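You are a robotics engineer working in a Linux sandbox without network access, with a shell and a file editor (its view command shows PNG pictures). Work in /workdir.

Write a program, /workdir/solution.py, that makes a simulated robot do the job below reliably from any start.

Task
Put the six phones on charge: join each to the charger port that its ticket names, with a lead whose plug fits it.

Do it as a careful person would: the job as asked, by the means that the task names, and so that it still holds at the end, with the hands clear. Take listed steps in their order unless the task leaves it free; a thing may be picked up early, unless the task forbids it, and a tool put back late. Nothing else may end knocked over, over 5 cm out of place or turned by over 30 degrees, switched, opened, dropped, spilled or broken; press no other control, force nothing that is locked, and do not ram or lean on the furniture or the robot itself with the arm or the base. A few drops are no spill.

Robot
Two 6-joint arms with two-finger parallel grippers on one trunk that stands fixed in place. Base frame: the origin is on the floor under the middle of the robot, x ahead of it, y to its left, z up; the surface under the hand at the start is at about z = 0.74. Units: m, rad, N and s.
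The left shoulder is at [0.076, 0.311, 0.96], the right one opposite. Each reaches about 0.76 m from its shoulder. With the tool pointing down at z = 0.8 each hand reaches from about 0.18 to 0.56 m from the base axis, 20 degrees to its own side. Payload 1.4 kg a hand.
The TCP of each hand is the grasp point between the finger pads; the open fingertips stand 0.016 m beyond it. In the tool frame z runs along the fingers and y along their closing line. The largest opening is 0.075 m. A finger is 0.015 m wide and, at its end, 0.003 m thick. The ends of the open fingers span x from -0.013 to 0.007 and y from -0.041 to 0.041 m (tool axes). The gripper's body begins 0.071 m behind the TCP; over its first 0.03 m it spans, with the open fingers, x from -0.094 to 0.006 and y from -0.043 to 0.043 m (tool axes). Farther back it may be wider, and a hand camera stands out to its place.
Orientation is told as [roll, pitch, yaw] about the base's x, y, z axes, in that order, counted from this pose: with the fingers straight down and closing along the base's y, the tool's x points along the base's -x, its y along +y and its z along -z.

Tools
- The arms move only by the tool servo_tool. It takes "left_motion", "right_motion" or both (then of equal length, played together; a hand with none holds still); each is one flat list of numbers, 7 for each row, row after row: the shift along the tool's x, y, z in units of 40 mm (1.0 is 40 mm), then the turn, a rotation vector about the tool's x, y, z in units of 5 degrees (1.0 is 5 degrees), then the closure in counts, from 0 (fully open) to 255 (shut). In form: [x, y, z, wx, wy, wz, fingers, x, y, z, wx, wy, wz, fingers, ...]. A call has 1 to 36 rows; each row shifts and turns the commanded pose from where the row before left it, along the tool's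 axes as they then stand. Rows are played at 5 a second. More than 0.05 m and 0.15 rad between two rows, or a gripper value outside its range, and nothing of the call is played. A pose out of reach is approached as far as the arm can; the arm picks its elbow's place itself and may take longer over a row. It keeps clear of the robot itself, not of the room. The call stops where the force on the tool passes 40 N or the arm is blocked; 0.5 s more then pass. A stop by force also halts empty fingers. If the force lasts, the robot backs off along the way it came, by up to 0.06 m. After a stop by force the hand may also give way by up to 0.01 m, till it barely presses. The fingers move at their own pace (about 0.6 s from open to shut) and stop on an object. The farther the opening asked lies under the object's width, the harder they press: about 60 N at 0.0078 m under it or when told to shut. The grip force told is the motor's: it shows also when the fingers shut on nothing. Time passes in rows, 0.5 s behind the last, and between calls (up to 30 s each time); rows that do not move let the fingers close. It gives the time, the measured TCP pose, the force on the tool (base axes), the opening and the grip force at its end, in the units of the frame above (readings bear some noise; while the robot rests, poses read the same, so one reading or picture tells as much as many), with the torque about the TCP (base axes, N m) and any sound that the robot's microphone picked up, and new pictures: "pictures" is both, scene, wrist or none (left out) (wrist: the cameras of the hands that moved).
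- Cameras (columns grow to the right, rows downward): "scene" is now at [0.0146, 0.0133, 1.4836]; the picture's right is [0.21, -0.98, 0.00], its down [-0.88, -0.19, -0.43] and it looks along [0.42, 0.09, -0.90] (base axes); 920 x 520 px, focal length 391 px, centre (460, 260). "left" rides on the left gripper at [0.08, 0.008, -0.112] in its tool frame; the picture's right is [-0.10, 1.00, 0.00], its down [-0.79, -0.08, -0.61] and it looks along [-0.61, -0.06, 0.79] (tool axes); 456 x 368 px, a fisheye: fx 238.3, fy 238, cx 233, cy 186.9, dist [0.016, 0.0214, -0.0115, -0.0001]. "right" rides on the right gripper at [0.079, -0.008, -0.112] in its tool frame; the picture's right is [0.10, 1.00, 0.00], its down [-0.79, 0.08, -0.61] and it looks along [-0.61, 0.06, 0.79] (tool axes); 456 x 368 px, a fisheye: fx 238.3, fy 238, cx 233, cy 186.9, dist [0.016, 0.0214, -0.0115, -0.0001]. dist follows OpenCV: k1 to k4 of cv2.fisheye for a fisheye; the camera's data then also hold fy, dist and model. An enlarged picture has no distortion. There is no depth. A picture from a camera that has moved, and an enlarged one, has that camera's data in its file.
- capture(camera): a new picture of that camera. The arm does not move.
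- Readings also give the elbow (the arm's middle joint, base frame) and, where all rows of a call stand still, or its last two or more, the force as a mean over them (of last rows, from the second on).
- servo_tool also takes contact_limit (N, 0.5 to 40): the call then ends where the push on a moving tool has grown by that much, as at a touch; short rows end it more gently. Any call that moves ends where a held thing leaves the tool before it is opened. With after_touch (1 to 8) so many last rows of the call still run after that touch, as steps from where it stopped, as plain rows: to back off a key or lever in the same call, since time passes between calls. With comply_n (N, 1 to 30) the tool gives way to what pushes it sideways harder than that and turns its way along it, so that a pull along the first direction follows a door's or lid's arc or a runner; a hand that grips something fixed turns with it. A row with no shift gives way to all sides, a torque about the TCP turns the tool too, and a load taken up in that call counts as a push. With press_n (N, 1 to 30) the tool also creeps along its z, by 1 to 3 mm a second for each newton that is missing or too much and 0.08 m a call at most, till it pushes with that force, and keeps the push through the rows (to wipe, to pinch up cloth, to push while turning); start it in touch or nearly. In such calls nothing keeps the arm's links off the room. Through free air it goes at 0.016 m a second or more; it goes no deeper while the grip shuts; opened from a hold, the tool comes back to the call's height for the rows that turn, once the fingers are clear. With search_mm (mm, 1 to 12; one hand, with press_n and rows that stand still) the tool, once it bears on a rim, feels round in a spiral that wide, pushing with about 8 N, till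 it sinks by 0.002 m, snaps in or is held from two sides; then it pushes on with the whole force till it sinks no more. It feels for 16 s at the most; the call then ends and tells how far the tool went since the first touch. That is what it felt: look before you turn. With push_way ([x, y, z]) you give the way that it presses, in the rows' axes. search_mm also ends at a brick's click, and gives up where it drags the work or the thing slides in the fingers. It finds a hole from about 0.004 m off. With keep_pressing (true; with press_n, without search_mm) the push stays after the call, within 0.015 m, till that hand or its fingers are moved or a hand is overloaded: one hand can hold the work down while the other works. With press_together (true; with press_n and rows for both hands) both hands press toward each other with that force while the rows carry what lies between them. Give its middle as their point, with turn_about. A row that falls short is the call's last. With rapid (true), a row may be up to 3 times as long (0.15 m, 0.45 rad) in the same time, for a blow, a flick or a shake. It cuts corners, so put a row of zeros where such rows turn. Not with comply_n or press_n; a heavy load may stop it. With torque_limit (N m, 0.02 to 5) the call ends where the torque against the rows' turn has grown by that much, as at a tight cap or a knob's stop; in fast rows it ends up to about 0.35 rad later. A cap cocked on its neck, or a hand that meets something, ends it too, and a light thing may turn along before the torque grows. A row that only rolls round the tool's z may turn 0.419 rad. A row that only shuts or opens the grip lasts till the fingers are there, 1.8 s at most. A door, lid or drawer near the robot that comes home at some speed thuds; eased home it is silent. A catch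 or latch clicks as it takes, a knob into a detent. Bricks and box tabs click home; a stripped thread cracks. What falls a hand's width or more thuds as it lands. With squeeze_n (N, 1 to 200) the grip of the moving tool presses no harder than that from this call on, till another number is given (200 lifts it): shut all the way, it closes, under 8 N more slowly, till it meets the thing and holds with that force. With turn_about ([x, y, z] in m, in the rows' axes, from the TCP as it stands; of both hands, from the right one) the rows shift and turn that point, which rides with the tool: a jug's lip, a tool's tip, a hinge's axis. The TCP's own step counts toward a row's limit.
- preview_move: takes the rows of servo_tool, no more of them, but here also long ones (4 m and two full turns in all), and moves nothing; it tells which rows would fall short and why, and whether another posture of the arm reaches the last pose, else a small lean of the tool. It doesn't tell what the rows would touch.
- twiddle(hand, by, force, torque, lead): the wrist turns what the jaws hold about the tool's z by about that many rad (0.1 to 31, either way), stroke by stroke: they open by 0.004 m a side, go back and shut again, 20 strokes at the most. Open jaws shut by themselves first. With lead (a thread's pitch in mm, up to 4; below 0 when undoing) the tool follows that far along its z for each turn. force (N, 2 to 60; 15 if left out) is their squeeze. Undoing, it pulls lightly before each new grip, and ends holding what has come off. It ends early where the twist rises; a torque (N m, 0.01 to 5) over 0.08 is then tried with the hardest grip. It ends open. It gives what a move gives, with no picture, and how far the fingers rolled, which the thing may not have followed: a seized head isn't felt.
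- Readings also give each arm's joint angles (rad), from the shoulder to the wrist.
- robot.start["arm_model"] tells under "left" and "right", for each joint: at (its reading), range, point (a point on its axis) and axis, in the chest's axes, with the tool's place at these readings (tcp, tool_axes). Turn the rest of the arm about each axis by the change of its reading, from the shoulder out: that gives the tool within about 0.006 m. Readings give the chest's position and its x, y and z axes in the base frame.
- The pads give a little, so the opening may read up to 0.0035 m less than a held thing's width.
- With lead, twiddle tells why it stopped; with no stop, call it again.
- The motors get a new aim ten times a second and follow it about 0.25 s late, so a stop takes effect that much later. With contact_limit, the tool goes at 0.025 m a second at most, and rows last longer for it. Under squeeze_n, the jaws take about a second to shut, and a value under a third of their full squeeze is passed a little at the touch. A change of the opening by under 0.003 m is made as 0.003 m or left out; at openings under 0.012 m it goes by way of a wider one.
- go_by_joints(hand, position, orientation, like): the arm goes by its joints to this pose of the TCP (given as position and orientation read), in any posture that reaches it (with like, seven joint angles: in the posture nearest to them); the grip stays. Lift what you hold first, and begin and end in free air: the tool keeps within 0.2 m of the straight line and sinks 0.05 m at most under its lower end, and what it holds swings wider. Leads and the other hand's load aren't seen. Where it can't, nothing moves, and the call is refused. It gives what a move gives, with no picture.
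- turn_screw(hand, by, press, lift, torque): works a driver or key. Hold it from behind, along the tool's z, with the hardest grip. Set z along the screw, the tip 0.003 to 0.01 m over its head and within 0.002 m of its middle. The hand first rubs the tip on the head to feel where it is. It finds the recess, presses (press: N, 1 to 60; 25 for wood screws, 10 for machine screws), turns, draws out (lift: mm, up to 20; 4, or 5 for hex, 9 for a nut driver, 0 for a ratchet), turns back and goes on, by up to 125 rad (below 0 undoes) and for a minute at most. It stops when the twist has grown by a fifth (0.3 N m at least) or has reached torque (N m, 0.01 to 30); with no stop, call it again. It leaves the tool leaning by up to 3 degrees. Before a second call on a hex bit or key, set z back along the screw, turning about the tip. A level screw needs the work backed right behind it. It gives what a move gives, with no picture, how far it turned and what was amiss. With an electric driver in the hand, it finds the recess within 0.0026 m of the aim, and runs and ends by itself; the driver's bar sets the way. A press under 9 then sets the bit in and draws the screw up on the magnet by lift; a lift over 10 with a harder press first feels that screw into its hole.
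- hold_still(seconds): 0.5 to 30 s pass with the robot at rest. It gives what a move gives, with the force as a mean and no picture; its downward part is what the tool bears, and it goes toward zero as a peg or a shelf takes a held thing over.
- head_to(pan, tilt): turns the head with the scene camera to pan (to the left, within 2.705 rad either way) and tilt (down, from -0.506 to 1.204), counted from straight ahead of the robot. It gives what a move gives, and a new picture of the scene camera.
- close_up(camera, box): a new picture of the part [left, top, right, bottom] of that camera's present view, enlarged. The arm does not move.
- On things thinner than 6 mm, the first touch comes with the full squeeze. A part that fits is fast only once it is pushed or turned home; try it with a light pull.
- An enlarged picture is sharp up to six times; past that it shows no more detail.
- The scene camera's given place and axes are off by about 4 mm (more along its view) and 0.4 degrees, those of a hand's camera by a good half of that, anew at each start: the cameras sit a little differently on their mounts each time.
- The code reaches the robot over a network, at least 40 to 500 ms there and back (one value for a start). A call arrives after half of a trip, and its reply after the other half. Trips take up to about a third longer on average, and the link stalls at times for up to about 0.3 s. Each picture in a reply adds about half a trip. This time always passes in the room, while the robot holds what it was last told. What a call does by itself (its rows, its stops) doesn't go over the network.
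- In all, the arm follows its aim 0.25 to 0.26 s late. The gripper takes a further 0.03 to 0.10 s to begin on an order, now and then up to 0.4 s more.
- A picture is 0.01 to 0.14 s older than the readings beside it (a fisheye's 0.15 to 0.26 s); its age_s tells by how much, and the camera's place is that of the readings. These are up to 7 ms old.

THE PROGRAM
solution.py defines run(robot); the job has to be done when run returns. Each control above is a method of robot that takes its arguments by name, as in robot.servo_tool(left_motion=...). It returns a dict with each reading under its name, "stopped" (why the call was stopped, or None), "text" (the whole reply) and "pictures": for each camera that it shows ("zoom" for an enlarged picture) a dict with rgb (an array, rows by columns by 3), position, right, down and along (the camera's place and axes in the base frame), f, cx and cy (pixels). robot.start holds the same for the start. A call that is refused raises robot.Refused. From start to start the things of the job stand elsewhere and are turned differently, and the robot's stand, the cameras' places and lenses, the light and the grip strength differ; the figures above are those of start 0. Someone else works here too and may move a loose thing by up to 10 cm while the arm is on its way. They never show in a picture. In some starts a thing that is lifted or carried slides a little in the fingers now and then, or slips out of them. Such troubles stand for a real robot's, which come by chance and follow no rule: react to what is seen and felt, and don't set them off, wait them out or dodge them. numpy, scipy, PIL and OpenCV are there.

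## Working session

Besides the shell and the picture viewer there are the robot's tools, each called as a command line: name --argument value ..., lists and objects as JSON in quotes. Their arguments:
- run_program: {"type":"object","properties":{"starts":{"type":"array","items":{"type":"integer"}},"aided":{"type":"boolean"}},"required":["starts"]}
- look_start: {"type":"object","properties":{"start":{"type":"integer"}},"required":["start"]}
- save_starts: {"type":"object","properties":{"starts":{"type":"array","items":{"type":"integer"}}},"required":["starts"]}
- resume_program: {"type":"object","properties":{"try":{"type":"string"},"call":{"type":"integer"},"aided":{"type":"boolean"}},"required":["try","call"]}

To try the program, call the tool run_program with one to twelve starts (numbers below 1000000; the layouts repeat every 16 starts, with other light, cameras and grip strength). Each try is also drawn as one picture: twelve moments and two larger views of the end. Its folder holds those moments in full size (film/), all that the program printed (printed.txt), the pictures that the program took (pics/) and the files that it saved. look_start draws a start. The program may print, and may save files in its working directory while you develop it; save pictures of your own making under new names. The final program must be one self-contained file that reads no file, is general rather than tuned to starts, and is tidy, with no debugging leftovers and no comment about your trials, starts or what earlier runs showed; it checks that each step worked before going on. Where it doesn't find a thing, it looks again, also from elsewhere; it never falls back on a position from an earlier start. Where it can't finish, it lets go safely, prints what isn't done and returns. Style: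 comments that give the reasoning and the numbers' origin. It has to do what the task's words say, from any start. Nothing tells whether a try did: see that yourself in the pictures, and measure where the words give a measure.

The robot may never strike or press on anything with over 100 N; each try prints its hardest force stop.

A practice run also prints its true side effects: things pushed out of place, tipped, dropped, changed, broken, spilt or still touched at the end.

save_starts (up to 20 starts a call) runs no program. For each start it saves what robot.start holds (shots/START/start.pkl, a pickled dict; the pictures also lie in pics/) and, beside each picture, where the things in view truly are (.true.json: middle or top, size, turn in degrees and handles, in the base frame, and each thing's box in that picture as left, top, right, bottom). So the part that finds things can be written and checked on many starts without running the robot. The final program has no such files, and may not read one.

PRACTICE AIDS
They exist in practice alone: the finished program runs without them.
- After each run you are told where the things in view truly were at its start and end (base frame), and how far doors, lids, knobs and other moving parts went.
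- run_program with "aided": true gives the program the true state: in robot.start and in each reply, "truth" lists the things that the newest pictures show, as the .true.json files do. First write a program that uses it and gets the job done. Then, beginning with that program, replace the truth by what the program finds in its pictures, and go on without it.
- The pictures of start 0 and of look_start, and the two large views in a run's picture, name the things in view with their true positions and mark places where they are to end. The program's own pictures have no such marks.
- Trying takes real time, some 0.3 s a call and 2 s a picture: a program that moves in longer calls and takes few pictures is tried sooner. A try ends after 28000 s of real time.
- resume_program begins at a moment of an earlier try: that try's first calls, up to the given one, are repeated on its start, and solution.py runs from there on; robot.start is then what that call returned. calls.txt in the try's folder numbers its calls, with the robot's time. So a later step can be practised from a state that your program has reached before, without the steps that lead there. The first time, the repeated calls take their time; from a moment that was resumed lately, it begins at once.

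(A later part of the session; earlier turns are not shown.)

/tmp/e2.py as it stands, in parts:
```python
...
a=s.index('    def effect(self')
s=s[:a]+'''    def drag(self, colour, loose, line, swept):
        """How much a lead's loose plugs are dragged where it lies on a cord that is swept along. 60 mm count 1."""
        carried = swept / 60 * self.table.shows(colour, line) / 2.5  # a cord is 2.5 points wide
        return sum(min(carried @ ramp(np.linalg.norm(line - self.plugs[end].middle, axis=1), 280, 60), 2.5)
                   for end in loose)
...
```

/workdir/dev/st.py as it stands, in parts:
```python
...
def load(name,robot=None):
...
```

```bash
cd /workdir && cat src/i_job.py
```

```text
# ---------------------------------------------------------------- the job

MAT_SPOTS = [(-125, 215, 0), (-125, -215, 0), (-310, 200, 0), (-310, -200, 0)]  # four enlarged pictures show the mat
TRIES = 30  # for each port


def trailed(chain, shifts):
    """Where a limp chain of points comes to lie when its first one is moved, for each of the shifts."""
    chains, lengths = np.tile(chain, (len(shifts), 1, 1)), np.linalg.norm(np.diff(chain, axis=0), axis=1)
    for _ in range(10):
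        chains[:, 0] += shifts / 10
        for k, length in enumerate(lengths):
            link = chains[:, k + 1] - chains[:, k]
            chains[:, k + 1] = chains[:, k] + link * length / (np.linalg.norm(link, axis=1, keepdims=True) + 1e-9)
    return chains


class Job:
    def __init__(self, robot):
        self.mishaps = Setback, robot.Refused, ValueError  # the last comes of a fit to a picture that shows nothing
        self.head = Head(robot)
        self.hands = [Hand(robot, side) for side in ("left", "right")]
        self.table = None
        self.leads = {}         # colour: the two ports that it is to join
        self.looped = {}        # colour: whether its ends have to change sides for that
        self.plan = []          # the ports in the order in which they are to be filled
        self.tries = Counter()  # by port
        self.reasons = {}       # port: what last went wrong with it
        self.letdowns = []      # places at which a plug or a cord could not be taken
        self.laid_out = set()   # ports whose plugs have been laid out for a better hold or for the other hand
        self.snapped = {}       # port: the colour of the plug that was heard to go home in it
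        self.suspects = []      # ports whose plugs may have come loose
        self.nudges = Counter()  # how often a port's plug was seen askew, before and after the last one went in
        self.busy = None        # the hand that is not parked

    def look(self):
        self.table = Table([self.head.zoom(spot, 460) for spot in MAT_SPOTS], self.head.station)
        SHOW('image', 'plan', flatten(self.table.views, lattice(np.arange(-330.0, 60), np.arange(-460.0, 460), 5))[::-1, ::-1])

    def share_out(self):
        """Give each phone a lead that fits it, so that the leads have the least way to go."""
        self.look()
        cost, sides = np.zeros((2, len(COLOURS), len(self.head.jobs)))
        for i, colour in enumerate(COLOURS):
            found = {kind: self.table.sightings(colour, kind) for kind in SHAPES}
            DBG(colour, {kind: [round(float(plug.quality), 2) for plug in found[kind]] for kind in found})
            for j, (phone, port) in enumerate(self.head.jobs):
                for wide, plug in product(found["wide"][:1], found[phone.kind]):
                    if np.linalg.norm(plug.middle - wide.middle) > 15:
                        way = (plug.middle[1] - phone.place[1]) ** 2 + (wide.middle[1] - port.place[1]) ** 2
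                        if way / 3000 ** 2 - plug.quality < cost[i, j]:
                            cost[i, j] = way / 3000 ** 2 - plug.quality
                            sides[i, j] = (plug.middle - wide.middle)[1] * (phone.place - port.place)[1]
        leads, jobs = linear_sum_assignment(cost)
        self.leads = {list(COLOURS)[i]: self.head.jobs[j] for i, j in zip(leads, jobs)}
        self.looped = {list(COLOURS)[i]: sides[i, j] < 0 for i, j in zip(leads, jobs)}
        DBG({colour: job[0].name for colour, job in self.leads.items()})
        return cost[leads, jobs].max() < -0.8

    def check_ports(self):
        """Note which plugs are still in their ports. A plug pops as its catch lets go, so that each
        pop which no empty port accounts for makes suspects of those that aren't seen to be straight and home."""
        pops = sum(hand.heard.pop("pop", 0) for hand in self.hands)
        doubts, finished = {}, all(port.colour for ports in self.leads.values() for port in ports)
        for port, colour in self.snapped.items():
            plug = self.table.at_port(port, colour)
            DBG('at', port.name, plug, '%.2f x %.1f a %.1f' % (plug.quality, plug.pose[0, 3], heading(plug.pose) / DEG))
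            if self.table.gapes(port):
                if port.colour: DBG('NOTE lost', port.name, plug)
                port.colour, pops = None, pops - bool(port.colour)
            elif plug.quality > 0.6:
                if not port.colour: DBG('NOTE back', port.name, plug)
                port.colour = colour
                # A plug that is home is seen to within half a millimetre and 3 degrees, which is asked of all
                # in the end. One that a springy cord keeps askew is not pushed home over and over.
                doubts[port] = max(-plug.pose[0, 3], abs(heading(plug.pose)) / (7 * DEG))
                limit = (0.55 if finished else 1) + 0.4 * self.nudges[port, finished]
                if doubts[port] > limit and port not in self.suspects:
                    self.nudges[port, finished] += 1
                    self.suspects.append(port)
            else:  # another cord may cover it, and a black plug hardly shows before a dark cradle
                doubts[port] = 0.6
        if pops > 0:
            self.suspects = sorted((port for port in doubts if doubts[port] > 0.5), key=doubts.get)
        self.suspects = [port for port in dict.fromkeys(self.suspects) if port.colour and self.tries[port] < TRIES]

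    @contextmanager
    def noting(self, place):
        """Remember where the fingers got nothing, so that the next try is made in another way."""
        try:
            yield
        except Setback:
            self.letdowns.append(place)
            raise

    def letdowns_at(self, place):
        return sum(np.linalg.norm(place - other) < 12 for other in self.letdowns)

    def loose_plugs(self, table):
        """For each empty port the best sighting of its plug."""
        plugs = {}
        for colour, ports in self.leads.items():
            taken = []
            for port in sorted(ports, key=lambda port: port.kind != "wide"):  # a wide plug passes for any other
                seen = [plug for plug in ([] if port.colour else table.sightings(colour, port.kind))
                        if all(np.linalg.norm(plug.middle - other.middle) > 15 for other in taken)]
                for plug in seen:
                    plug.quality -= 0.12 * self.letdowns_at(plug.middle)
                if seen:
                    plugs[port] = max(seen, key=lambda plug: plug.quality)
                    taken.append(plugs[port])
        return plugs

    def look_again(self, plug, port):
        """Look for a port's plug with the hands' cameras, which see past other cords and in another light."""
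        seen = [plug] if plug else []
        for hand in sorted(self.hands, key=lambda hand: -hand.sign * port.place[1]):
            if all(plug.quality < 1 for plug in seen):
                self.busy = hand
                plugs = self.loose_plugs(Table(hand.overlook(), self.head.station))
                DBG('NOTE again', hand.side, *[(p.middle.round()[:2], round(heading(p.pose) / DEG), round(float(p.quality), 2)) for p in seen + [plugs[port]] * (port in plugs)] if port in plugs else [])
                seen += [plugs[port]] if port in plugs else []
        if not seen:
            self.tries[port] += 5  # looking changes nothing on the mat
            raise Setback("its plug was not found")
        return max(seen, key=lambda plug: plug.quality)

    def next_port(self, plugs):
        """Keep to the plan, unless the leads have come to lie so that another one is clearly better."""
        turn = min(self.tries[port] // 6 for port in plugs)  # after six tries the others go first
        due = [port for port in plugs if self.tries[port] // 6 == turn]
        order = Order(self.table, self.leads, self.looped, plugs)
        kept, best = [port for port in self.plan if port in plugs], order.best(due)
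        DBG('plan', ''.join({'black': 'kK', 'brown': 'bB'}.get(plugs[p].colour, plugs[p].colour[0] + plugs[p].colour[0].upper())[p.kind == 'wide'] for p in best), '%.1f' % order.cost(best), 'kept %.1f' % order.cost(kept))
        if len(kept) < len(best) or kept[0] not in due or order.cost(kept) > order.cost(best) + 2:
            self.plan = kept = best
        return kept[0]

    def approach(self, plug, clutter, askew, leeway):
        """Where the fingers can land clear of everything, how far they then have to slide the plug back to shed
        the cords that lie across its nose, and the room that they have. A mm of room is worth `leeway` mm of way."""
        opening, solids = plug.shape.width + SPARE, self.head.station.obstacles()
        # Close to the station they take it farther back, at a flatter angle, and more squarely to the face.
        for back, flatter, squarer in ((0, 0, 0), (2, 5, 0), (4, 10, 0), (5, 10, 12)):
            skew = np.clip(-heading(plug.pose) / DEG, -max(squarer, askew), max(squarer, askew))
            plug.hold = rigid(-back * X) @ turned(Z, skew * DEG) @ turned(Y, (askew / 3 - flatter) * DEG)
            if clearance(plug.grasp(), opening - 4, solids) > 1:
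                break
        options = []
        for landing in range(-42, 22, 3):
            tool = plug.grasp(landing)
            firm = min(clearance(pose, opening - 4, solids) for pose in (tool, plug.grasp()))
            room = min(clearance(tool, opening, clutter), 7) if firm > 1 else firm - 10
            options.append((room - abs(landing) / leeway, landing, room))
        _, landing, room = max(options)
        nose = GRIP_AT * plug.shape.length + plug.shape.tip + 8
        x, y, _ = carry(inverse(plug.footing()), clutter).T
        across = x[(x > landing) & (x < nose) & (np.abs(y) < plug.shape.width / 2 + 3)]
        return landing, nose - across.min(initial=nose), room

    def tow(self, plug, cord, clutter, dangle):
        """Draw a plug that is hemmed in back by its cord, to where there is room for the fingers. They take
        the nearest free stretch of the cord and go a way that stays clear of the others."""
        solids = self.head.station.obstacles()
        clutter = clutter[np.linalg.norm(clutter - plug.middle, axis=1) < 320]

        def room(place, opening):
            firm = clearance(grasp_pose(place), opening, solids)
            return min(clearance(grasp_pose(place), opening, clutter), 5) if firm > 2 else -np.inf

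        def outcome(tail, front):
            """What the plug's new place is worth: the fingers should have room,
            and the plug should face the station and stay well ahead of the robot's body."""
            yaw = np.arctan2(*(front - tail)[1::-1])
            place = rigid(front + GRIP_AT * (tail - front)) @ turned(Z, yaw)
            free = np.mean([room(place @ rigid(aside * Y), plug.shape.width + SPARE) for aside in (-6, 0, 6)])
            return 1.5 * max(free, -8) - max(abs(yaw) / DEG - 45, 0) / 5 - max(-170 - place[0, 3], 0) / 3

        body, options = carry(plug.footing(), np.outer((GRIP_AT - 1, GRIP_AT), plug.shape.length * X)), []
        for count, facing in product(range(2, len(cord)), (0, np.pi)):
            start = cord[count] @ turned(Z, facing)
            taking = room(start, CORD + SPARE) - 3 * self.letdowns_at(start[:3, 3])
            if taking < -1.5 or not any(hand.can_grasp(grasp_pose(start)) for hand in self.hands):
                continue
            # Next to the plug the cord is too stiff to be drawn sideways.
            pulls = [pull for pull in product(range(-125, 126, 25), (45, 80)) if abs(pull[0]) <= 10 + 10 * count]
            shifts = np.array([-length * (cord[count] @ turned(Z, angle * DEG))[:3, 0] for angle, length in pulls])
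            chains = trailed(np.vstack([[place[:3, 3] for place in cord[count:1:-3]], body]), shifts)
            for (angle, length), shift, chain in zip(pulls, shifts, chains):
                way = [rigid(shift * part) @ start for part in (0, 0.3, 0.6, 1)]
                passing = np.mean([room(place, CORD + SPARE) for place in way[1:]])
                overruns = any(np.linalg.norm(place[:3, 3] - plug.middle) < 20 for place in way[1:])
                effort = count / 3 + abs(angle) / 25 + length / 30 + facing + 20 * overruns
                options.append((2 * taking + passing + outcome(*chain[-2:]) - effort, way, shift))
        for worth, way, shift in sorted(options, key=lambda option: -option[0])[:150]:
            for hand in sorted(self.hands, key=lambda hand: -hand.sign * way[0][1, 3]):
                if worth > -np.inf and all(hand.can_grasp(grasp_pose(place)) for place in way):
                    DBG('NOTE tow', hand.side, way[0][:3, 3].round()[:2], shift.round()[:2], round(worth), 'DANGLE' * dangle)
                    self.busy = hand
                    with self.noting(way[0][:3, 3]):
                        hand.tow(way[0], shift, dangle)
                    return True
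        return False

    def choose_grasp(self, plug, port, clutter):
        """A wrist cannot roll all the way round. So a plug that points away is taken askew, for the pads to turn it
        into line, or else from its nose. Returns the plug as it is to be taken, the approach and the hands that can."""
        # Ploughing up to a plug may push it away by its own cord, so some of the later tries come straight down on it.
        options, leeway = [], 1 if self.tries[port] > 3 and self.tries[port] % 2 == 0 else 15
        for cost, way, askew in ((0, plug, 0), (1, plug, 15), (2, plug, 28), (6, plug.about_face(), 0)):
            taken = copy(way)
            landing, slide, room = self.approach(taken, clutter, askew, leeway)
            hands = [hand for hand in self.hands
                     if all(hand.can_grasp(taken.grasp(ahead)) for ahead in (landing, 0, -slide))]
            cost += 3 * (not any(hand.can_serve(port) for hand in hands)) + 10 * (not hands)
            options.append((cost, taken, (landing, slide, room), hands))
            if cost == 0:
                break
        return min(options, key=lambda option: option[0])[1:]

    def connect(self, plug, port):
        """Plug in a plug, or else bring it into a better place for the next try."""
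        if not plug or plug.quality < 1 and port in self.reasons:
            plug = self.look_again(plug, port)
        cord = self.table.cord_behind(plug)
        clutter = self.table.clutter(plug, cord)
        taken, (landing, slide, room), hands = self.choose_grasp(plug, port, clutter)
        from_nose = taken.pose[:3, 0] @ plug.pose[:3, 0] < 0
        DBG('MOVE', plug, plug.middle.round()[:2], round(heading(plug.pose) / DEG), port.name, [hand.side[0] for hand in hands], 'q%.2f' % plug.quality, 'land %d slide %.0f room %.0f' % (landing, slide, room), 'REVERSED' * bool(from_nose), 'HOLD%d/%d' % (-taken.hold[0, 3], heading(taken.hold) / DEG) if np.any(taken.hold != np.eye(4)) else '')
        # A plug that is hemmed in is towed on two tries out of three, one that points away on one.
        barred, tries = not hands or room < -8, self.tries[port]
        hemmed_in = room < -0.5 or self.letdowns_at(plug.middle)
        averted = from_nose or abs(heading(plug.pose)) > 80 * DEG and not any(hand.can_serve(port) for hand in hands)
        stuck = tries > 6 and tries % 3 == 1  # whatever keeps going wrong, the lead is then laid anew
        if barred or stuck or (tries % 3 if hemmed_in else averted and tries % 3 == 0):
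            if self.tow(plug, cord, clutter, dangle=stuck):
                return
        with self.noting(plug.middle):
            if barred:
                raise Setback(f"neither the {plug} nor its cord can be reached")
            side = (plug.middle[1] + port.place[1]) * (-1) ** max(tries - 4, 0)  # later on the hands take turns
            self.busy = max(hands, key=lambda hand: (hand.can_serve(port), hand.sign * side))
            self.busy.pick(taken, landing, slide, wary=tries < 15)
        # A slim plug that is held by its tail or was taken askew tips under the push. Its cord may
        # swing it askew again, so that it is laid straight only once.
        askew = abs(heading(taken.hold)) > 10 * DEG and port not in self.laid_out
        ill_held = plug.kind == "pin" and (taken.hold[0, 3] < -3 or askew)
        if from_nose:
            turns = np.copysign(np.arange(140, 90, -10), heading(taken.pose))  # as far as the wrist goes
            self.busy.put_down(self.table.clear_places(plug.colour, plug.middle, plug.middle), turns, run_up=-60)
        elif ill_held or not self.busy.can_serve(port):
            DBG('NOTE handed over')
            self.laid_out.add(port)
            self.busy.put_down(self.table.clear_places(plug.colour, plug.middle, port.place))
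        else:
            self.busy.insert(port)
            self.snapped[port] = port.colour

    def reseat(self, plug, port):
        self.busy = max(self.hands, key=lambda hand: (hand.can_serve(port), hand.sign * port.place[1]))
        DBG('MOVE', plug, 'reseat', port.name, [self.busy.side])
        if self.busy.reseat(plug, port):
            self.suspects.clear()

    def attempt(self, step, plug, port):
        """Run one step, and leave the hand empty and parked whatever comes of it."""
        self.tries[port] += 1
        self.busy = None
        try:
            step(plug, port)
        except self.mishaps as setback:
            DBG('SETBACK', setback)
            self.reasons[port] = setback
            if self.busy and self.busy.plug and not port.colour:
                with suppress(*self.mishaps):
                    self.busy.put_down(self.table.clear_places(self.busy.plug.colour, self.busy.origin, port.place))
        if self.busy:
            self.busy.withdraw()

    def prepare(self):
        for hand in self.hands:
            hand.park()
        if not any(self.head.survey() and self.share_out() for _ in range(3)):
            raise Setback("the charger, six phones and their leads were not all found")
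        for hand in self.hands:
            try:
                hand.calibrate(self.head)
            finally:
                hand.withdraw()

    def work(self):
        while True:
            self.look()
            self.check_ports()
            if self.suspects:
                port = self.suspects.pop()
                self.attempt(self.reseat, self.table.at_port(port, port.colour), port)
                continue
            empty = [port for ports in self.leads.values() for port in ports
                     if not port.colour and self.tries[port] < TRIES]
            if not empty:
                return
            plugs = {port: plug for port, plug in self.loose_plugs(self.table).items() if port in empty}
            port = self.next_port(plugs) if plugs else empty[0]
            self.attempt(self.connect, plugs.get(port), port)


def run(robot):
    job = Job(robot)
    try:
        job.prepare()
        job.work()
    except job.mishaps as setback:
        print("Not done:", setback)
    for phone, port in job.head.jobs:
        reasons = [str(job.reasons.get(end, "no plug went in")) for end in (phone, port) if not end.colour]
        if reasons:
            print(f"Not done: {phone.name} is not joined to {port.name} ({'; '.join(reasons)}).")
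    DBG('DONE', len(job.head.station.filled()))
```

```bash
cd /workdir && awk '$2>=880 && $2<=1130' runs/073_start409/calls.txt | awk '{printf "%s:%s:%s ", $1,$2,substr($4,1,2)}' | fold -w 220; echo; cat dev/sheet.py | head -30
```

```text
614:880.0:se 615:880.0:cl 616:880.2:cl 617:880.3:cl 618:880.4:cl 619:880.5:cl 620:880.6:cl 621:880.7:cl 622:882.2:go 623:884.2:go 624:889.8:se 625:889.9:cl 626:890.0:cl 627:893.0:se 628:893.1:cl 629:894.1:se 630:895.3:se
 631:896.8:go 632:896.9:cl 633:897.0:cl 634:897.1:cl 635:897.2:cl 636:902.9:se 637:902.9:cl 638:903.1:cl 639:903.2:cl 640:903.3:cl 641:903.4:cl 642:903.5:cl 643:903.6:cl 644:905.1:go 645:910.8:se 646:910.8:cl 647:911.0:c
l 648:911.0:cl 649:911.1:cl 650:911.2:cl 651:911.3:cl 652:911.5:cl 653:913.0:go 654:914.9:go 655:919.5:se 656:919.6:cl 657:919.7:cl 658:922.7:se 659:922.7:cl 660:923.8:se 661:925.0:se 662:926.4:go 663:926.4:cl 664:926.5:
cl 665:926.7:cl 666:926.8:cl 667:932.3:se 668:932.4:cl 669:932.5:cl 670:932.6:cl 671:932.7:cl 672:932.8:cl 673:933.0:cl 674:933.1:cl 675:934.6:go 676:940.0:se 677:940.0:cl 678:940.2:cl 679:940.3:cl 680:940.4:cl 681:940.5
:cl 682:940.6:cl 683:940.7:cl 684:942.2:go 685:944.1:go 686:949.1:se 687:949.2:cl 688:949.4:cl 689:951.7:se 690:951.8:cl 691:953.8:se 692:957.0:se 693:957.1:cl 694:959.1:se 695:960.3:se 696:961.3:se 697:962.2:se 698:963.
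4:se 699:965.0:go 700:965.1:cl 701:965.2:cl 702:965.3:cl 703:965.4:cl 704:971.0:se 705:971.1:cl 706:971.2:cl 707:971.3:cl 708:971.4:cl 709:971.5:cl 710:971.6:cl 711:971.7:cl 712:973.2:go 713:975.3:go 714:980.7:se 715:980
.8:cl 716:980.9:cl 717:983.3:se 718:983.3:cl 719:985.4:se 720:987.6:se 721:988.7:se 722:989.9:se 723:990.9:se 724:992.1:se 725:993.8:go 726:993.9:cl 727:994.0:cl 728:994.1:cl 729:994.2:cl 730:999.7:se 731:999.8:cl 732:99
9.9:cl 733:1000.0:cl 734:1000.1:cl 735:1000.2:cl 736:1000.3:cl 737:1000.4:cl 738:1001.9:go 739:1007.5:se 740:1007.5:cl 741:1007.7:cl 742:1007.8:cl 743:1007.9:cl 744:1008.0:cl 745:1008.1:cl 746:1008.2:cl 747:1009.7:go 748
:1011.6:go 749:1017.0:se 750:1017.1:cl 751:1017.3:cl 752:1020.0:se 753:1020.1:cl 754:1021.2:se 755:1022.3:se 756:1023.9:go 757:1024.0:cl 758:1024.1:cl 759:1024.2:cl 760:1024.3:cl 761:1029.9:se 762:1030.0:cl 763:1030.1:cl
 764:1030.2:cl 765:1030.3:cl 766:1030.5:cl 767:1030.5:cl 768:1030.7:cl 769:1032.2:go 770:1037.7:se 771:1037.8:cl 772:1037.9:cl 773:1038.0:cl 774:1038.1:cl 775:1038.2:cl 776:1038.3:cl 777:1038.4:cl 778:1040.0:go 779:1042.
1:go 780:1046.7:se 781:1046.7:cl 782:1048.8:se 783:1050.4:se 784:1051.5:se 785:1052.7:se 786:1056.5:se 787:1057.7:se 788:1058.7:se 789:1059.8:se 790:1061.1:go 791:1061.2:cl 792:1061.3:cl 793:1061.4:cl 794:1061.5:cl 795:1
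067.2:se 796:1067.3:cl 797:1067.4:cl 798:1067.5:cl 799:1067.6:cl 800:1067.7:cl 801:1067.8:cl 802:1068.0:cl 803:1069.5:go 804:1075.0:se 805:1075.0:cl 806:1075.2:cl 807:1075.3:cl 808:1075.4:cl 809:1075.5:cl 810:1075.6:cl 8
11:1075.7:cl 812:1077.2:go 813:1079.1:go 814:1084.1:se 815:1084.2:cl 816:1084.3:cl 817:1085.7:se 818:1086.8:se 819:1088.3:go 820:1088.3:cl 821:1088.5:cl 822:1088.6:cl 823:1088.7:cl 824:1094.3:se 825:1094.4:cl 826:1094.5:
cl 827:1094.6:cl 828:1094.7:cl 829:1094.8:cl 830:1094.9:cl 831:1095.0:cl 832:1096.5:go 833:1102.0:se 834:1102.0:cl 835:1102.2:cl 836:1102.3:cl 837:1102.4:cl 838:1102.5:cl 839:1102.6:cl 840:1102.7:cl 841:1104.2:go 842:110
6.1:go 843:1111.0:se 844:1111.1:cl 845:1111.2:cl 846:1112.6:se 847:1113.7:se 848:1115.2:go 849:1115.2:cl 850:1115.3:cl 851:1115.4:cl 852:1115.5:cl 853:1121.1:se 854:1121.2:cl 855:1121.3:cl 856:1121.4:cl 857:1121.5:cl 858
:1121.6:cl 859:1121.7:cl 860:1121.8:cl 861:1123.3:go 862:1128.8:se 863:1128.8:cl 864:1129.0:cl 865:1129.1:cl 866:1129.2:cl 867:1129.3:cl 868:1129.4:cl 869:1129.6:cl 
import sys,glob,cv2,numpy as np
# usage: sheet.py cols height run:n,n,... (overlay pictures by call number)
ims=[]; H=int(sys.argv[2])
for a in sys.argv[3:]:
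    run,ns=a.split(':'); d='/workdir/runs/'+run.replace('s','_start')
    for n in ns.split(','):
        for f in sorted(glob.glob(f'{d}/ov/{int(n):04d}*')):
            im=cv2.imread(f); im=cv2.resize(im,(im.shape[1]*H//im.shape[0],H)); cv2.putText(im,f.split('/')[-1][:-4],(5,15),0,.5,(0,255,255),1); ims.append(im)
W=max(i.shape[1] for i in ims); ims=[np.pad(i,((0,0),(0,W-i.shape[1]),(0,0))) for i in ims]
c=int(sys.argv[1]); ims+=[ims[0]*0]*(-len(ims)%c)
cv2.imwrite('/workdir/v/a.png',np.vstack([np.hstack(ims[k:k+c]) for k in range(0,len(ims),c)]))
```

```bash
cd /workdir && cat > dev/pics.py <<'EOF'
import sys,cv2,numpy as np,json,os,glob
# usage: pics.py cols height run n,n,...   (raw pictures of a final-file run by file number)
c,H,run=int(sys.argv[1]),int(sys.argv[2]),sys.argv[3].replace('s','_start')
ims=[]
for n in sys.argv[4].split(','):
    f=f'/workdir/runs/{run}/pics/{int(n):03d}_zoom.png'
    if not os.path.exists(f): continue
    im=cv2.imread(f); im=cv2.resize(im,(im.shape[1]*H//im.shape[0],H),interpolation=cv2.INTER_AREA); cv2.putText(im,n,(5,18),0,.6,(0,255,255),2); ims.append(im)
W=max(i.shape[1] for i in ims); ims=[np.pad(i,((0,0),(0,W-i.shape[1]),(0,0))) for i in ims]
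ims+=[ims[0]*0]*(-len(ims)%c)
cv2.imwrite('/workdir/v/a.png',np.vstack([np.hstack(ims[k:k+c]) for k in range(0,len(ims),c)]))
EOF
python3 - <<'EOF'
import glob,json,numpy as np,os
d='/workdir/runs/073_start409'
calls=[l.split() for l in open(d+'/calls.txt')]
cl=[(int(c[0]),float(c[1])) for c in calls if c[3]=='close_up']
fs=sorted(glob.glob(d+'/pics/*_zoom.png'),key=lambda f:int(os.path.basename(f).split('_')[0]))
print(len(cl),len(fs))
j=json.load(open(fs[0][:-4]+'.json')); print(j.keys())
out=[]
for (n,t),f in zip(cl,fs):
    j=json.load(open(f[:-4]+'.json'))
    p=j.get('position')
    if 740<t<1100 and p[2]<1.3: out.append(f"{n}/{os.path.basename(f)[:-9]}/{t:.0f}s/z{p[2]:.2f}")
print(' '.join(out))
EOF
```

```text
595 595
dict_keys(['position', 'right', 'down', 'along', 'f', 'cx', 'cy', 'age_s'])
525/574/745s/z0.85 541/591/768s/z0.85 542/592/768s/z0.85 544/594/770s/z0.83 547/597/775s/z0.82 551/601/779s/z0.81 553/603/782s/z0.82 557/607/789s/z0.90 559/609/792s/z0.84 561/611/794s/z0.84 587/639/844s/z0.87 589/641/846s/z0.85 590/642/846s/z0.85 606/658/872s/z1.08 607/659/872s/z1.08 608/660/872s/z1.08 609/661/872s/z1.08 610/662/873s/z1.08 611/663/873s/z1.08 612/664/873s/z1.08 615/667/880s/z1.08 616/668/880s/z1.08 617/669/880s/z1.08 618/670/880s/z1.08 619/671/880s/z1.08 620/672/881s/z1.08 621/673/881s/z1.08 625/678/890s/z0.85 626/679/890s/z0.85 628/681/893s/z0.89 637/690/903s/z1.08 638/691/903s/z1.08 639/692/903s/z1.08 640/693/903s/z1.08 641/694/903s/z1.08 642/695/904s/z1.08 643/696/904s/z1.08 646/699/911s/z1.09 647/700/911s/z1.09 648/701/911s/z1.09 649/702/911s/z1.09 650/703/911s/z1.09 651/704/911s/z1.09 652/705/912s/z1.09 656/709/920s/z0.85 657/710/920s/z0.85 659/712/923s/z0.88 668/722/932s/z1.08 669/723/932s/z1.08 670/724/933s/z1.08 671/725/933s/z1.08 672/726/933s/z1.08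 673/727/933s/z1.08 674/728/933s/z1.08 677/731/940s/z1.09 678/732/940s/z1.09 679/733/940s/z1.09 680/734/940s/z1.09 681/735/940s/z1.09 682/736/941s/z1.09 683/737/941s/z1.09 687/741/949s/z0.85 688/742/949s/z0.85 690/744/952s/z0.83 693/747/957s/z0.82 705/759/971s/z1.08 706/760/971s/z1.08 707/761/971s/z1.08 708/762/971s/z1.08 709/763/972s/z1.08 710/764/972s/z1.08 711/765/972s/z1.08 715/769/981s/z0.85 716/770/981s/z0.85 718/773/983s/z0.83 731/786/1000s/z1.08 732/787/1000s/z1.08 733/788/1000s/z1.08 734/789/1000s/z1.08 735/790/1000s/z1.08 736/791/1000s/z1.08 737/792/1000s/z1.08 740/795/1008s/z1.09 741/796/1008s/z1.09 742/797/1008s/z1.09 743/798/1008s/z1.09 744/799/1008s/z1.09 745/800/1008s/z1.09 746/801/1008s/z1.09 750/805/1017s/z0.85 751/806/1017s/z0.85 753/808/1020s/z0.88 762/817/1030s/z1.08 763/818/1030s/z1.08 764/819/1030s/z1.08 765/820/1030s/z1.08 766/821/1030s/z1.08 767/822/1030s/z1.08 768/823/1031s/z1.08 771/827/1038s/z1.09 772/828/1038s/z1.09 773/829/1038s/z1.09 774/830/1038s/z1.09 775/831/1038s/z1.09 776/832/1038s/z1.09 777/833/1038s/z1.09 781/837/1047s/z0.85 796/852/1067s/z1.08 797/853/1067s/z1.08 798/854/1068s/z1.08 799/855/1068s/z1.08 800/856/1068s/z1.08 801/857/1068s/z1.08 802/858/1068s/z1.08 805/861/1075s/z1.09 806/862/1075s/z1.09 807/863/1075s/z1.09 808/864/1075s/z1.09 809/865/1076s/z1.09 810/866/1076s/z1.09 811/867/1076s/z1.09 815/871/1084s/z0.85 816/872/1084s/z0.85 825/882/1094s/z1.08 826/883/1094s/z1.08 827/884/1095s/z1.08 828/885/1095s/z1.08 829/886/1095s/z1.08 830/887/1095s/z1.08 831/888/1095s/z1.08
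```

```bash
cd /workdir && python3 dev/pics.py 4 330 073s409 574,591,592,594,597,601,603,607,609,611,639,641,642,678,679,681 && awk '$1>=526 && $1<=604' runs/073_start409/calls.txt | awk '{printf "%s:%s:%s ", $1,$2,substr($4,1,2)}' | fold -w 220
```

```text
526:746.9:se 527:748.5:se 528:749.6:se 529:751.2:se 530:755.0:se 531:756.2:se 532:757.3:se 533:758.5:se 534:760.3:go 535:760.4:cl 536:760.5:cl 537:760.6:cl 538:760.7:cl 539:762.9:go 540:767.9:se 541:767.9:cl 542:768.1:cl
 543:770.1:se 544:770.2:cl 545:772.2:se 546:775.0:se 547:775.0:cl 548:776.7:se 549:777.9:se 550:779.0:se 551:779.1:cl 552:781.8:se 553:781.9:cl 554:784.0:se 555:788.3:se 556:789.1:go 557:789.2:cl 558:791.9:se 559:792.0:c
l 560:794.2:se 561:794.3:cl 562:795.7:se 563:797.7:se 564:799.7:se 565:801.7:se 566:803.7:se 567:805.7:se 568:809.1:se 569:811.9:se 570:814.6:se 571:817.4:se 572:823.2:se 573:825.6:se 574:829.6:se 575:830.4:se 576:831.4:
se 577:833.4:se 578:834.1:se 579:835.3:se 580:836.8:go 581:836.8:cl 582:837.0:cl 583:837.1:cl 584:837.2:cl 585:838.8:go 586:844.0:se 587:844.0:cl 588:846.1:se 589:846.2:cl 590:846.3:cl 591:849.0:se 592:850.1:se 593:854.0
:se 594:858.5:se 595:859.2:se 596:860.4:se 597:862.4:se 598:863.2:se 599:864.4:se 600:865.8:go 601:865.9:cl 602:866.0:cl 603:866.1:cl 604:866.2:cl 
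```

View /workdir/v/a.png

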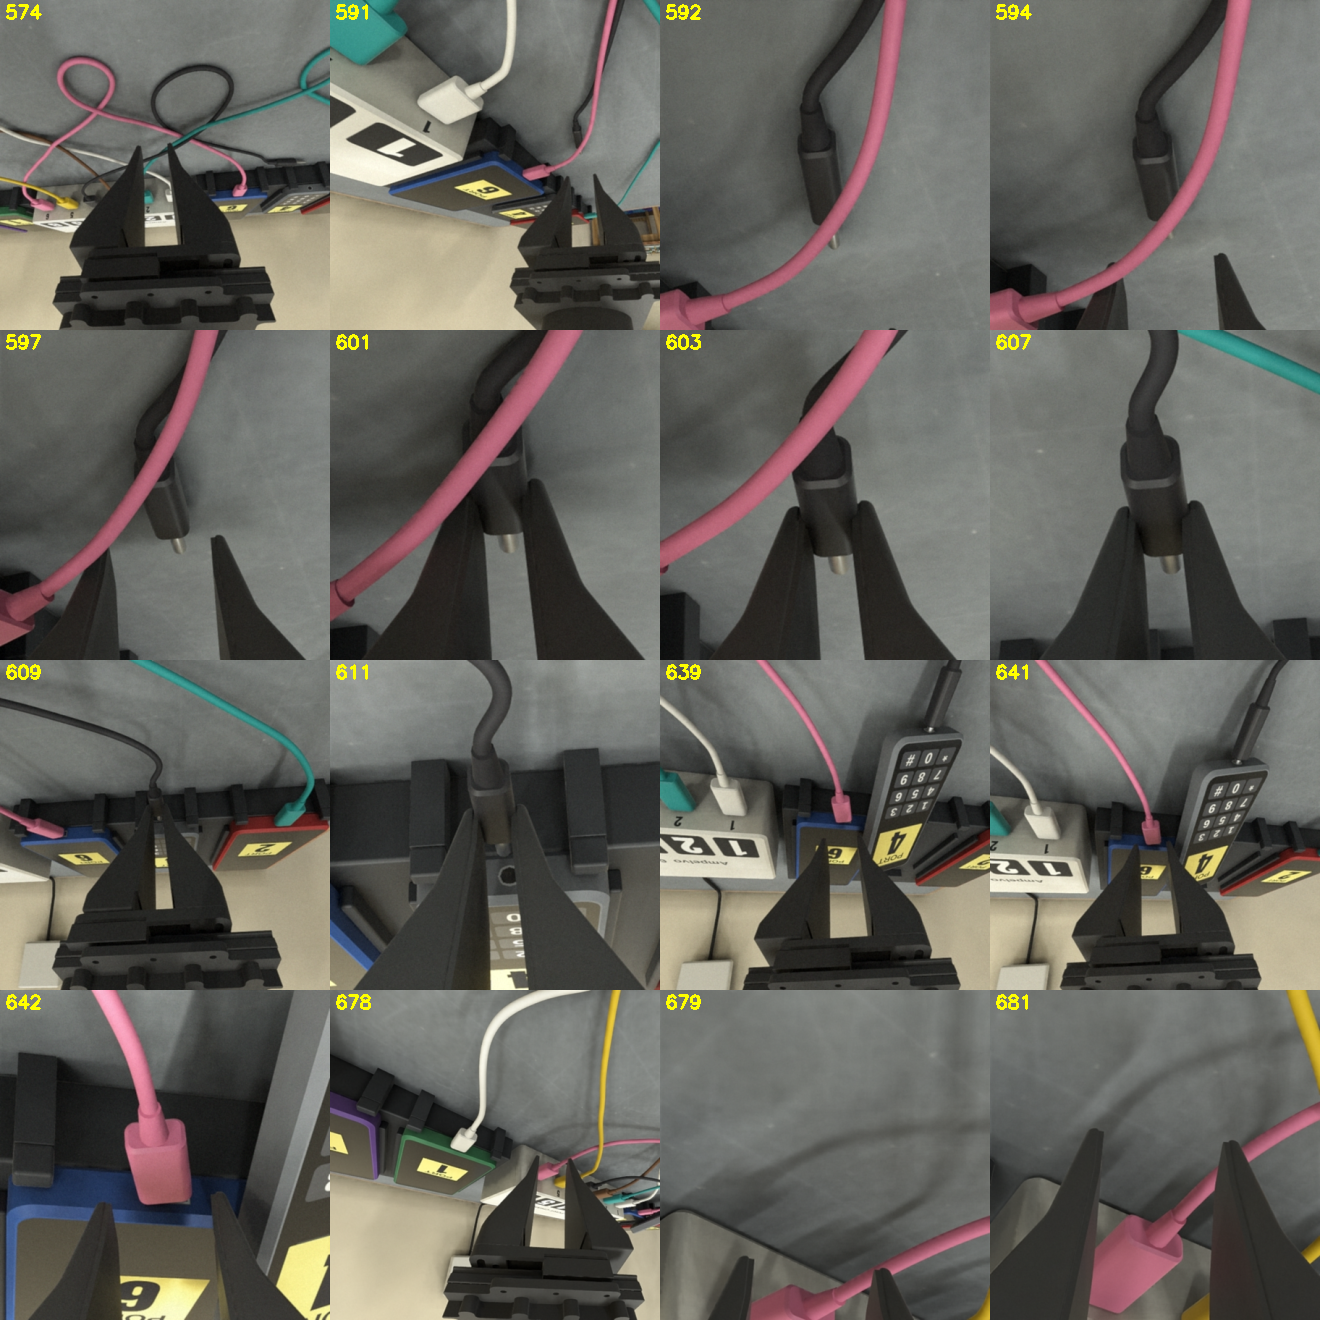

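```bash
cd /workdir && sed -n 60,215p src/e_arm.py && cat > dev/peek.py <<'EOF'
import numpy as np
from PIL import Image
def run(robot):
    print(robot.start["text"][:1500])
    r = robot.capture(camera="left")
    robot.close_up(camera="left", box=[130, 60, 340, 230])
    robot.close_up(camera="scene", box=[300, 220, 440, 330])
EOF
cp dev/peek.py solution.py
```

```text
    def solve(self, goal, joints):
        """The joints nearest to the given ones that put the tool at the goal, or None."""
        for _ in range(25):
            pose, jacobian = self.forward(joints)
            error = np.r_[goal[:3, 3] - pose[:3, 3], as_six(goal @ inverse(pose))[3:]]
            step = np.linalg.lstsq(jacobian, error, rcond=None)[0]
            if np.abs(step).max() < 1e-6:
                return joints
            joints = np.clip(joints + step * min(1, 0.4 / np.abs(step).max()), *self.limits.T)
        return None


class Arm:
    """One arm, moved in the station frame. A Kalman filter learns from every picture of the station
    how the true hand differs from the read one; moves lead the goal by the joints' known lag."""

    def __init__(self, robot, side):
        self.robot, self.side = robot, side
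        self.sign = 1 if side == "left" else -1
        self.chain = Chain(robot.start, side)
        self.foot = np.eye(4)  # the base frame in the station frame
        self.forget()
        self.joints = self.chain.rest
        self.heard = Counter()
        self.read(robot.start)
        self.command = self.reading
        self.closure = 0.0
        self.lens = robot.start["pictures"][side]
        self.mount = inverse(self.reading) @ camera_pose(self.lens)

    def forget(self):
        self.errors, self.doubt = np.zeros(30), np.diag(ERROR_SPREAD ** 2)

    def read(self, reply):
        turn = Rotation.from_euler("xyz", reply[self.side + "_orientation"]).as_matrix() @ FINGERS_DOWN
        self.opening, self.squeeze = 1000 * reply[self.side + "_grip_width"], reply[self.side + "_grasp_force"]
        self.heard.update(sound for sound in ("snap", "pop") if sound in str(reply.get("heard")))
        if reply.get("heard"): DBG('heard', reply["heard"])
        self.follow(rigid(1000 * np.array(reply[self.side + "_position"]), turn),
                    np.array(reply[self.side + "_joint angles"])[JOINTS])

    def follow(self, reading, roughly):
        self.reading = reading
        joints = self.chain.solve(reading, roughly)  # the pose is told more finely than the angles
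        joints = roughly if joints is None else joints
        # What a picture showed of a joint's play fades as that joint moves on.
        fade = np.ones(30)
        fade[PLAY] = np.exp(-np.abs(joints - self.joints) / 0.015)
        self.errors = self.errors * fade
        self.doubt = self.doubt * np.outer(fade, fade) + np.diag((1 - fade ** 2) * ERROR_SPREAD ** 2)
        self.joints = joints

    def base(self, errors):
        shoulder = self.chain.points[0]
        return self.foot @ rigid(shoulder) @ motion(errors[FOOT]) @ rigid(-shoulder)

    def true_pose(self, errors):
        joints = self.joints + errors[ZERO] + errors[PLAY] + errors[SCALE] * (self.joints - MIDDLE_POSTURE)
        return self.base(errors) @ self.chain.forward(joints)[0]

    @property
    def pose(self):
        return self.true_pose(self.errors)

    def joints_for(self, goal, near=None):
        """The readings at which the true tool is at a goal, or None if it is out of reach."""
        errors = self.errors
        joints = self.chain.solve(inverse(self.base(errors)) @ goal, MIDDLE_POSTURE if near is None else near)
        if joints is None:
            return None
        return (joints - errors[ZERO] - errors[PLAY] + errors[SCALE] * MIDDLE_POSTURE) / (1 + errors[SCALE])

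    def reaches(self, goal, bend=0.5):
        """Whether the goal leaves every joint room to correct and to push, and the elbow bent by so much."""
        joints = self.joints_for(goal)
        return joints is not None and joints[2] > bend and np.abs(joints - self.chain.limits.T).min() > 0.12

    def play(self, commands, hold=1):
        """Run through commanded poses (base frame). Returns whether no stop ended it."""
        rows = []
        for command in commands:
            six = as_six(inverse(self.command) @ command)
            count = int(max(np.linalg.norm(six[:3]) / 48, np.linalg.norm(six[3:]) / 0.145)) + 1  # a row's limits
            for k in range(count, 0, -1):
                following = between(self.command, command, 1 / k)
                six = as_six(inverse(self.command) @ following)
                rows.append([*(six[:3] / 40), *(six[3:] / (5 * DEG)), self.closure])
                self.command = following
        rows += [[0] * 6 + [self.closure]] * hold
        for k in range(0, len(rows), 36):
            motion_rows = np.ravel(rows[k:k + 36]).astype(float).tolist()
            reply = self.robot.servo_tool(**{self.side + "_motion": motion_rows})
            self.read(reply)
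            if reply["stopped"]:
                DBG('stopped:', reply["stopped"])
                self.command = self.reading  # a stop drops what was commanded
                return False
        return True

    def lead(self, joints, travel):
        """The joint commands that leave the arm at `joints` after this travel."""
        way = np.clip(travel / 0.003, -1, 1)
        return joints + (LAG_UP - LAG_DOWN) / 2 + way * (LAG_UP + LAG_DOWN) / 2

    def move(self, *goals, speed=30.0, hold=3):
        """Take the true tool through the goals along straight lines, at about so many mm a row.
        It slows down towards the end, as the links ring after a sudden stop."""
        commands, pose, joints = [], self.pose, self.joints
        for goal in goals:
            six = as_six(inverse(pose) @ goal)
            count = int(max(np.linalg.norm(six[:3]) / speed, np.linalg.norm(six[3:]) / 0.11)) + 1
            parts = np.arange(1, count + 1) / count
            if goal is goals[-1]:
                parts = np.r_[parts[:-1], 1 - np.array([0.5, 0.2, 0.05, 0]) / count]
            for part, share in zip(parts, np.diff(parts, prepend=0)):
                following = self.joints_for(between(pose, goal, part), joints)
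                if following is None:
                    raise Setback("out of reach")
                commands.append(self.chain.forward(self.lead(following, (following - joints) / share))[0])
                joints = following
            pose = goal
        if not self.play(commands, hold):
            raise Setback("the arm was stopped")
        # A free arm settles within 11 mm. It is so soft that a snag shows here long before it shows in the force.
        if hold and np.linalg.norm(self.pose[:3, 3] - pose[:3, 3]) > 15:
            raise Setback("the arm was held back")

    def press(self, goals, point, forces, towards=None, hold=0):
        """Lean on something at a point of the tool with one force after the other, at one goal or at one
        for each. Each joint is commanded past the goal by what its soft servo needs for its share of the
        force, and by its lag on the way from the present pose to the goal, or on to another pose."""
        commands = []
        for goal, force in zip(np.broadcast_to(goals, (len(forces), 4, 4)), forces):
            joints, aim = (self.joints_for(pose, self.joints) for pose in (goal, goal if towards is None else towards))
            if joints is None or aim is None:
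                raise Setback("out of reach")
            pose, jacobian = self.chain.forward(joints)
            load = force @ self.foot[:3, :3]
            torques = np.r_[load, np.cross(pose[:3, :3] @ point, load)] @ jacobian
            commands.append(self.chain.forward(self.lead(joints, aim - self.joints) + torques / STIFFNESS)[0])
        return self.play(commands, hold)

    def grip(self, opening):
        self.closure = float(np.clip(255 * (1 - opening / FULL_OPENING), 0, 255))
        self.play([], hold=2)

    def jump(self, pose):
        """Go to a pose in free air (base frame). Unlike rows, this sets the command outright."""
        angles = Rotation.from_matrix(pose[:3, :3] @ FINGERS_DOWN).as_euler("xyz")
        joints = self.chain.solve(pose, MIDDLE_POSTURE)
        joints = self.joints if joints is None else joints
        try:
            reply = self.robot.go_by_joints(hand=self.side, position=(pose[:3, 3] / 1000).tolist(),
                                            orientation=angles.tolist(), like=np.insert(joints, 2, 0).tolist())
        except self.robot.Refused:
```

resume_program --try "073_start409" --call 571

```text
start 409: the program ran to its end; ended at 818 s after 3 calls; force stops 0; side effects: ch phone grey is still touched; ch lead black b is still touched; picture: runs/074_start409/film.png
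truly, at the start (base frame, m): white lead middle [0.313, -0.098, 0.743]; white wide plug middle [0.433, -0.012, 0.744], turned -61.0 degrees; white small plug middle [0.448, -0.06, 0.744], turned -63.0 degrees; black lead middle [0.365, 0.314, 0.742]; black wide plug middle [0.492, 0.289, 0.744], turned -89.0 degrees; black pin plug middle [0.498, 0.247, 0.744], turned -89.0 degrees; yellow lead middle [0.369, -0.37, 0.742]; yellow wide plug middle [0.486, -0.287, 0.744], turned -63.0 degrees; yellow small plug middle [0.505, -0.325, 0.744], turned -63.0 degrees; teal lead middle [0.301, 0.261, 0.742]; teal wide plug middle [0.443, 0.248, 0.744], turned -104.0 degrees; teal small plug middle [0.434, 0.207, 0.744], turned -104.0 degrees; pink lead middle [0.345, 0.031, 0.742]; pink wide plug middle [0.454, 0.122, 0.744], turned -59.0 degrees; pink small plug middle [0.478, 0.087, 0.744], turned -59.0 degrees; brown lead middle [0.339, -0.085, 0.743]
truly, at the end (base frame, m): white lead middle [0.42, -0.047, 0.752]; white wide plug middle [0.531, 0.105, 0.772], turned -90.0 degrees; white small plug middle [0.531, -0.146, 0.772], turned -90.0 degrees; black lead middle [0.44, 0.136, 0.758]; black wide plug middle [0.53, 0.003, 0.772], turned -90.0 degrees; black pin plug middle [0.533, 0.272, 0.777], turned -89.0 degrees; yellow lead middle [0.422, -0.14, 0.755]; yellow wide plug middle [0.531, -0.031, 0.772], turned -90.0 degrees; yellow small plug middle [0.531, -0.234, 0.772], turned -90.0 degrees; teal lead middle [0.429, 0.209, 0.754]; teal wide plug middle [0.53, 0.071, 0.772], turned -90.0 degrees; teal small plug middle [0.531, 0.36, 0.772], turned -89.0 degrees; pink lead middle [0.425, 0.071, 0.754]; pink wide plug middle [0.53, -0.065, 0.772], turned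 -90.0 degrees; pink small plug middle [0.529, 0.182, 0.772], turned -73.0 degrees; brown lead middle [0.431, -0.131, 0.753]
time: 817.4
left_position: [0.5288, 0.2705, 0.792]
left_orientation: [0.066, -0.593, -0.035]
left_force: [-8.8, 0.0, -0.4]
left_ft_torque: [-0.03, 0.04, 0.03]
left_grip_width: 0.007
left_grasp_force: 58.1
left_joint angles: [0.093, 0.632, 0.0, 1.854, 0.068, 1.67, 0.047]
left_elbow: [0.2349, 0.284, 1.173]
right_position: [0.2501, -0.5012, 0.9995]
right_orientation: [-0.005, 0.003, -0.002]
right_force: [0.4, -0.7, 0.5]
right_ft_torque: [0.0, 0.01, -0.04]
right_grip_width: 0.0398
right_grasp_force: 0.0
right_joint angles: [-0.707, 0.14, 0.0, 1.599, 1.401, 1.576, -0.705]
right_elbow: [0.1029, -0.337, 1.2208]
left joints allow a turn about the tool's z of: [2.094, -2.094]
chest position: [-0.0, 0.0002, 0.96]
chest axes: [[1.0, 0.0, 0.0001], [0.0, 1.0, 0.0], [-0.0001, 0.0, 1.0]]
head pan, tilt: [0.0, 0.948]
stops so far: 3
stopped in row 11 (left hand): the arm was blocked (hand on something outside); the commanded pose is now the measured one
```

```bash
cd /workdir; ls runs/074_start409/pics | tail; python3 - <<'EOF'
import cv2,glob,numpy as np
fs=sorted(glob.glob('/workdir/runs/074_start409/pics/*.png'),key=lambda f:int(f.split('/')[-1].split('_')[0]))[-3:]
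ims=[cv2.imread(f) for f in fs]; ims=[cv2.resize(i,(i.shape[1]*420//i.shape[0],420)) for i in ims]
cv2.imwrite('/workdir/v/a.png',np.hstack(ims))
EOF
```

```text
625_left.json
625_left.png
626_zoom.json
626_zoom.png
627_zoom.json
627_zoom.png
```

View /workdir/v/a.png

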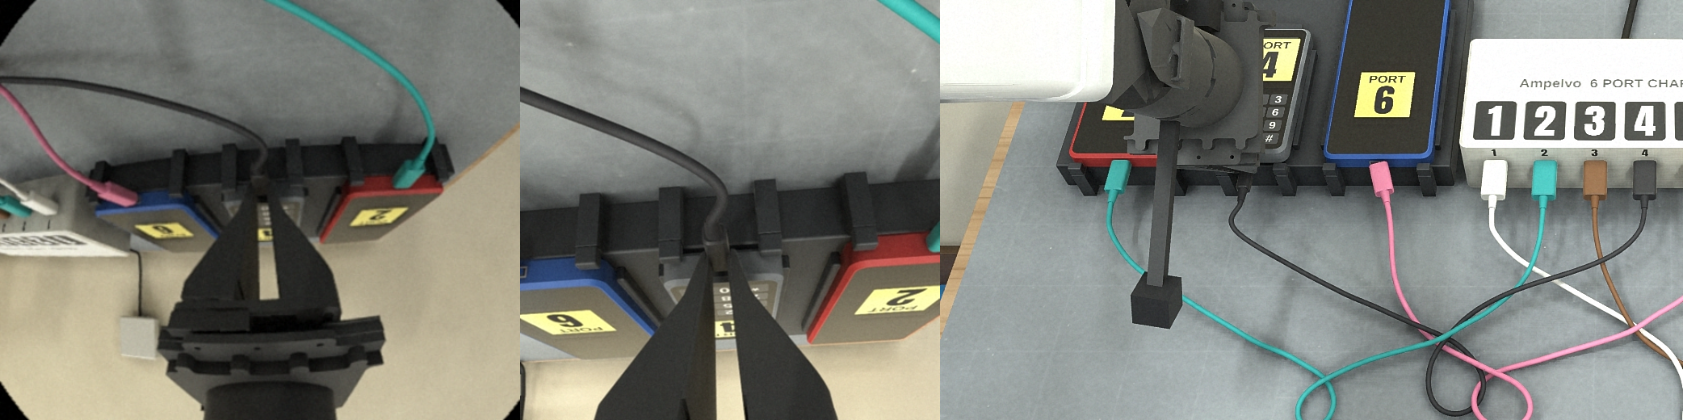

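```bash
cd /workdir && cp dev/final_073.py solution.py && ls -d runs/*/log.txt | wc -l && for r in 055 056 057 058 059 060 061 062 063 064 065 066 067 068 069 070 071 072; do n=$(ls runs/${r}_*/log.txt 2>/dev/null | wc -l); [ $n -gt 0 ] && echo "$r n=$n results=$(cat runs/${r}_*/log.txt | grep -c RESULT) pulls=$(cat runs/${r}_*/log.txt | grep -c 'pushed -') blocked=$(cat runs/${r}_*/log.txt | grep -c 'stopped:.*blocked')"; done; grep -n -i 'post\|CRADLE' src/b_station.py | head -20; sed -n 1,40p src/e_arm.py | head -45
```

```text
161
055 n=12 results=153 pulls=3 blocked=13
056 n=1 results=2 pulls=0 blocked=0
057 n=1 results=4 pulls=0 blocked=0
058 n=1 results=1 pulls=0 blocked=0
060 n=12 results=157 pulls=2 blocked=14
061 n=12 results=151 pulls=0 blocked=3
062 n=1 results=1 pulls=0 blocked=0
063 n=1 results=1 pulls=0 blocked=0
064 n=1 results=1 pulls=0 blocked=0
065 n=12 results=160 pulls=3 blocked=9
067 n=1 results=1 pulls=1 blocked=0
068 n=1 results=0 pulls=0 blocked=0
069 n=12 results=152 pulls=2 blocked=18
070 n=1 results=1 pulls=0 blocked=3
071 n=1 results=1 pulls=0 blocked=0
072 n=1 results=1 pulls=0 blocked=0
6:PORT_HEIGHT = 30.0                       # every port, on the charger and on the cradled phones
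54:        cradles' posts, which stand out by 8 mm on either side of a phone's port, and the plugs that are in."""


# ---------------------------------------------------------------- the arms

JOINTS = [0, 1, 3, 4, 5, 6]  # the third entry of the readings is no joint
FINGERS_DOWN = np.diag([-1.0, 1, -1])
# How far friction and sag leave each joint behind its command, going up and going down (rad).
LAG_UP = np.array([0.0065, 0.019, 0.011, 0.017, 0.012, 0.009])
LAG_DOWN = np.array([0.005, 0.027, 0.014, 0.014, 0.012, 0.008])
STIFFNESS = 1000 * np.array([80, 80, 80, 10, 10, 10.0])  # of the joints' servos, measured (N mm/rad)
FULL_OPENING = 75.0
FINGERTIP = np.array([5.8, 0, 16.0])  # the fingers end at their rear edge (tool frame)
# A finger is a wedge with a flat back at x = 6.5: its front edge and its thickness at four levels of z.
FINGER = np.array([(1, 3.6, 16), (-22, 8.5, -3), (-30, 13, -14), (-85, 45, -70)])
# What sets the true hand off the read one: the joints' zeros and scales, their play, the arm's foot
# and the camera's mount. The spreads add up to the millimetres and degrees that the task states.
ZERO, SCALE, PLAY, FOOT, MOUNT = (slice(k, k + 6) for k in range(0, 30, 6))
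ERROR_SPREAD = np.r_[np.array([0.6, 0.9, 0.9, 2.2, 2.0, 3.0]) * DEG, [0.015] * 6, [0.002] * 3, [0.003] * 3,
                     [7.0] * 3, [1.0 * DEG] * 3, [2.3] * 3, [0.25 * DEG] * 3]
MIDDLE_POSTURE = np.array([0, 0.9, 1.6, 0.5, 1.57, 0])


def hand_pose(point, yaw, tilt):
    """A tool pose with the fingers tilted forward from straight down, then turned about the vertical."""
    return rigid(point) @ turned(Z, yaw) @ turned(Y, -tilt) @ rigid(turn=FINGERS_DOWN)


def clearance(tool, opening, points):
    """How far points stay outside the two fingers and the gap between them."""
    x, y, z = carry(inverse(tool), points).T
    front, thick = (np.interp(-z, -FINGER[:, 2], FINGER[:, k]) for k in (0, 1))
    return np.max([front - x, x - 6.5, np.abs(y) - opening / 2 - thick, z - 16], axis=0).min(initial=np.inf)


class Chain:
    """An arm's kinematics in the base frame, as its readings have them."""

    def __init__(self, start, side):
        model = start["arm_model"][side]
        chest = rigid(1000 * np.array(start["chest position"]),
```

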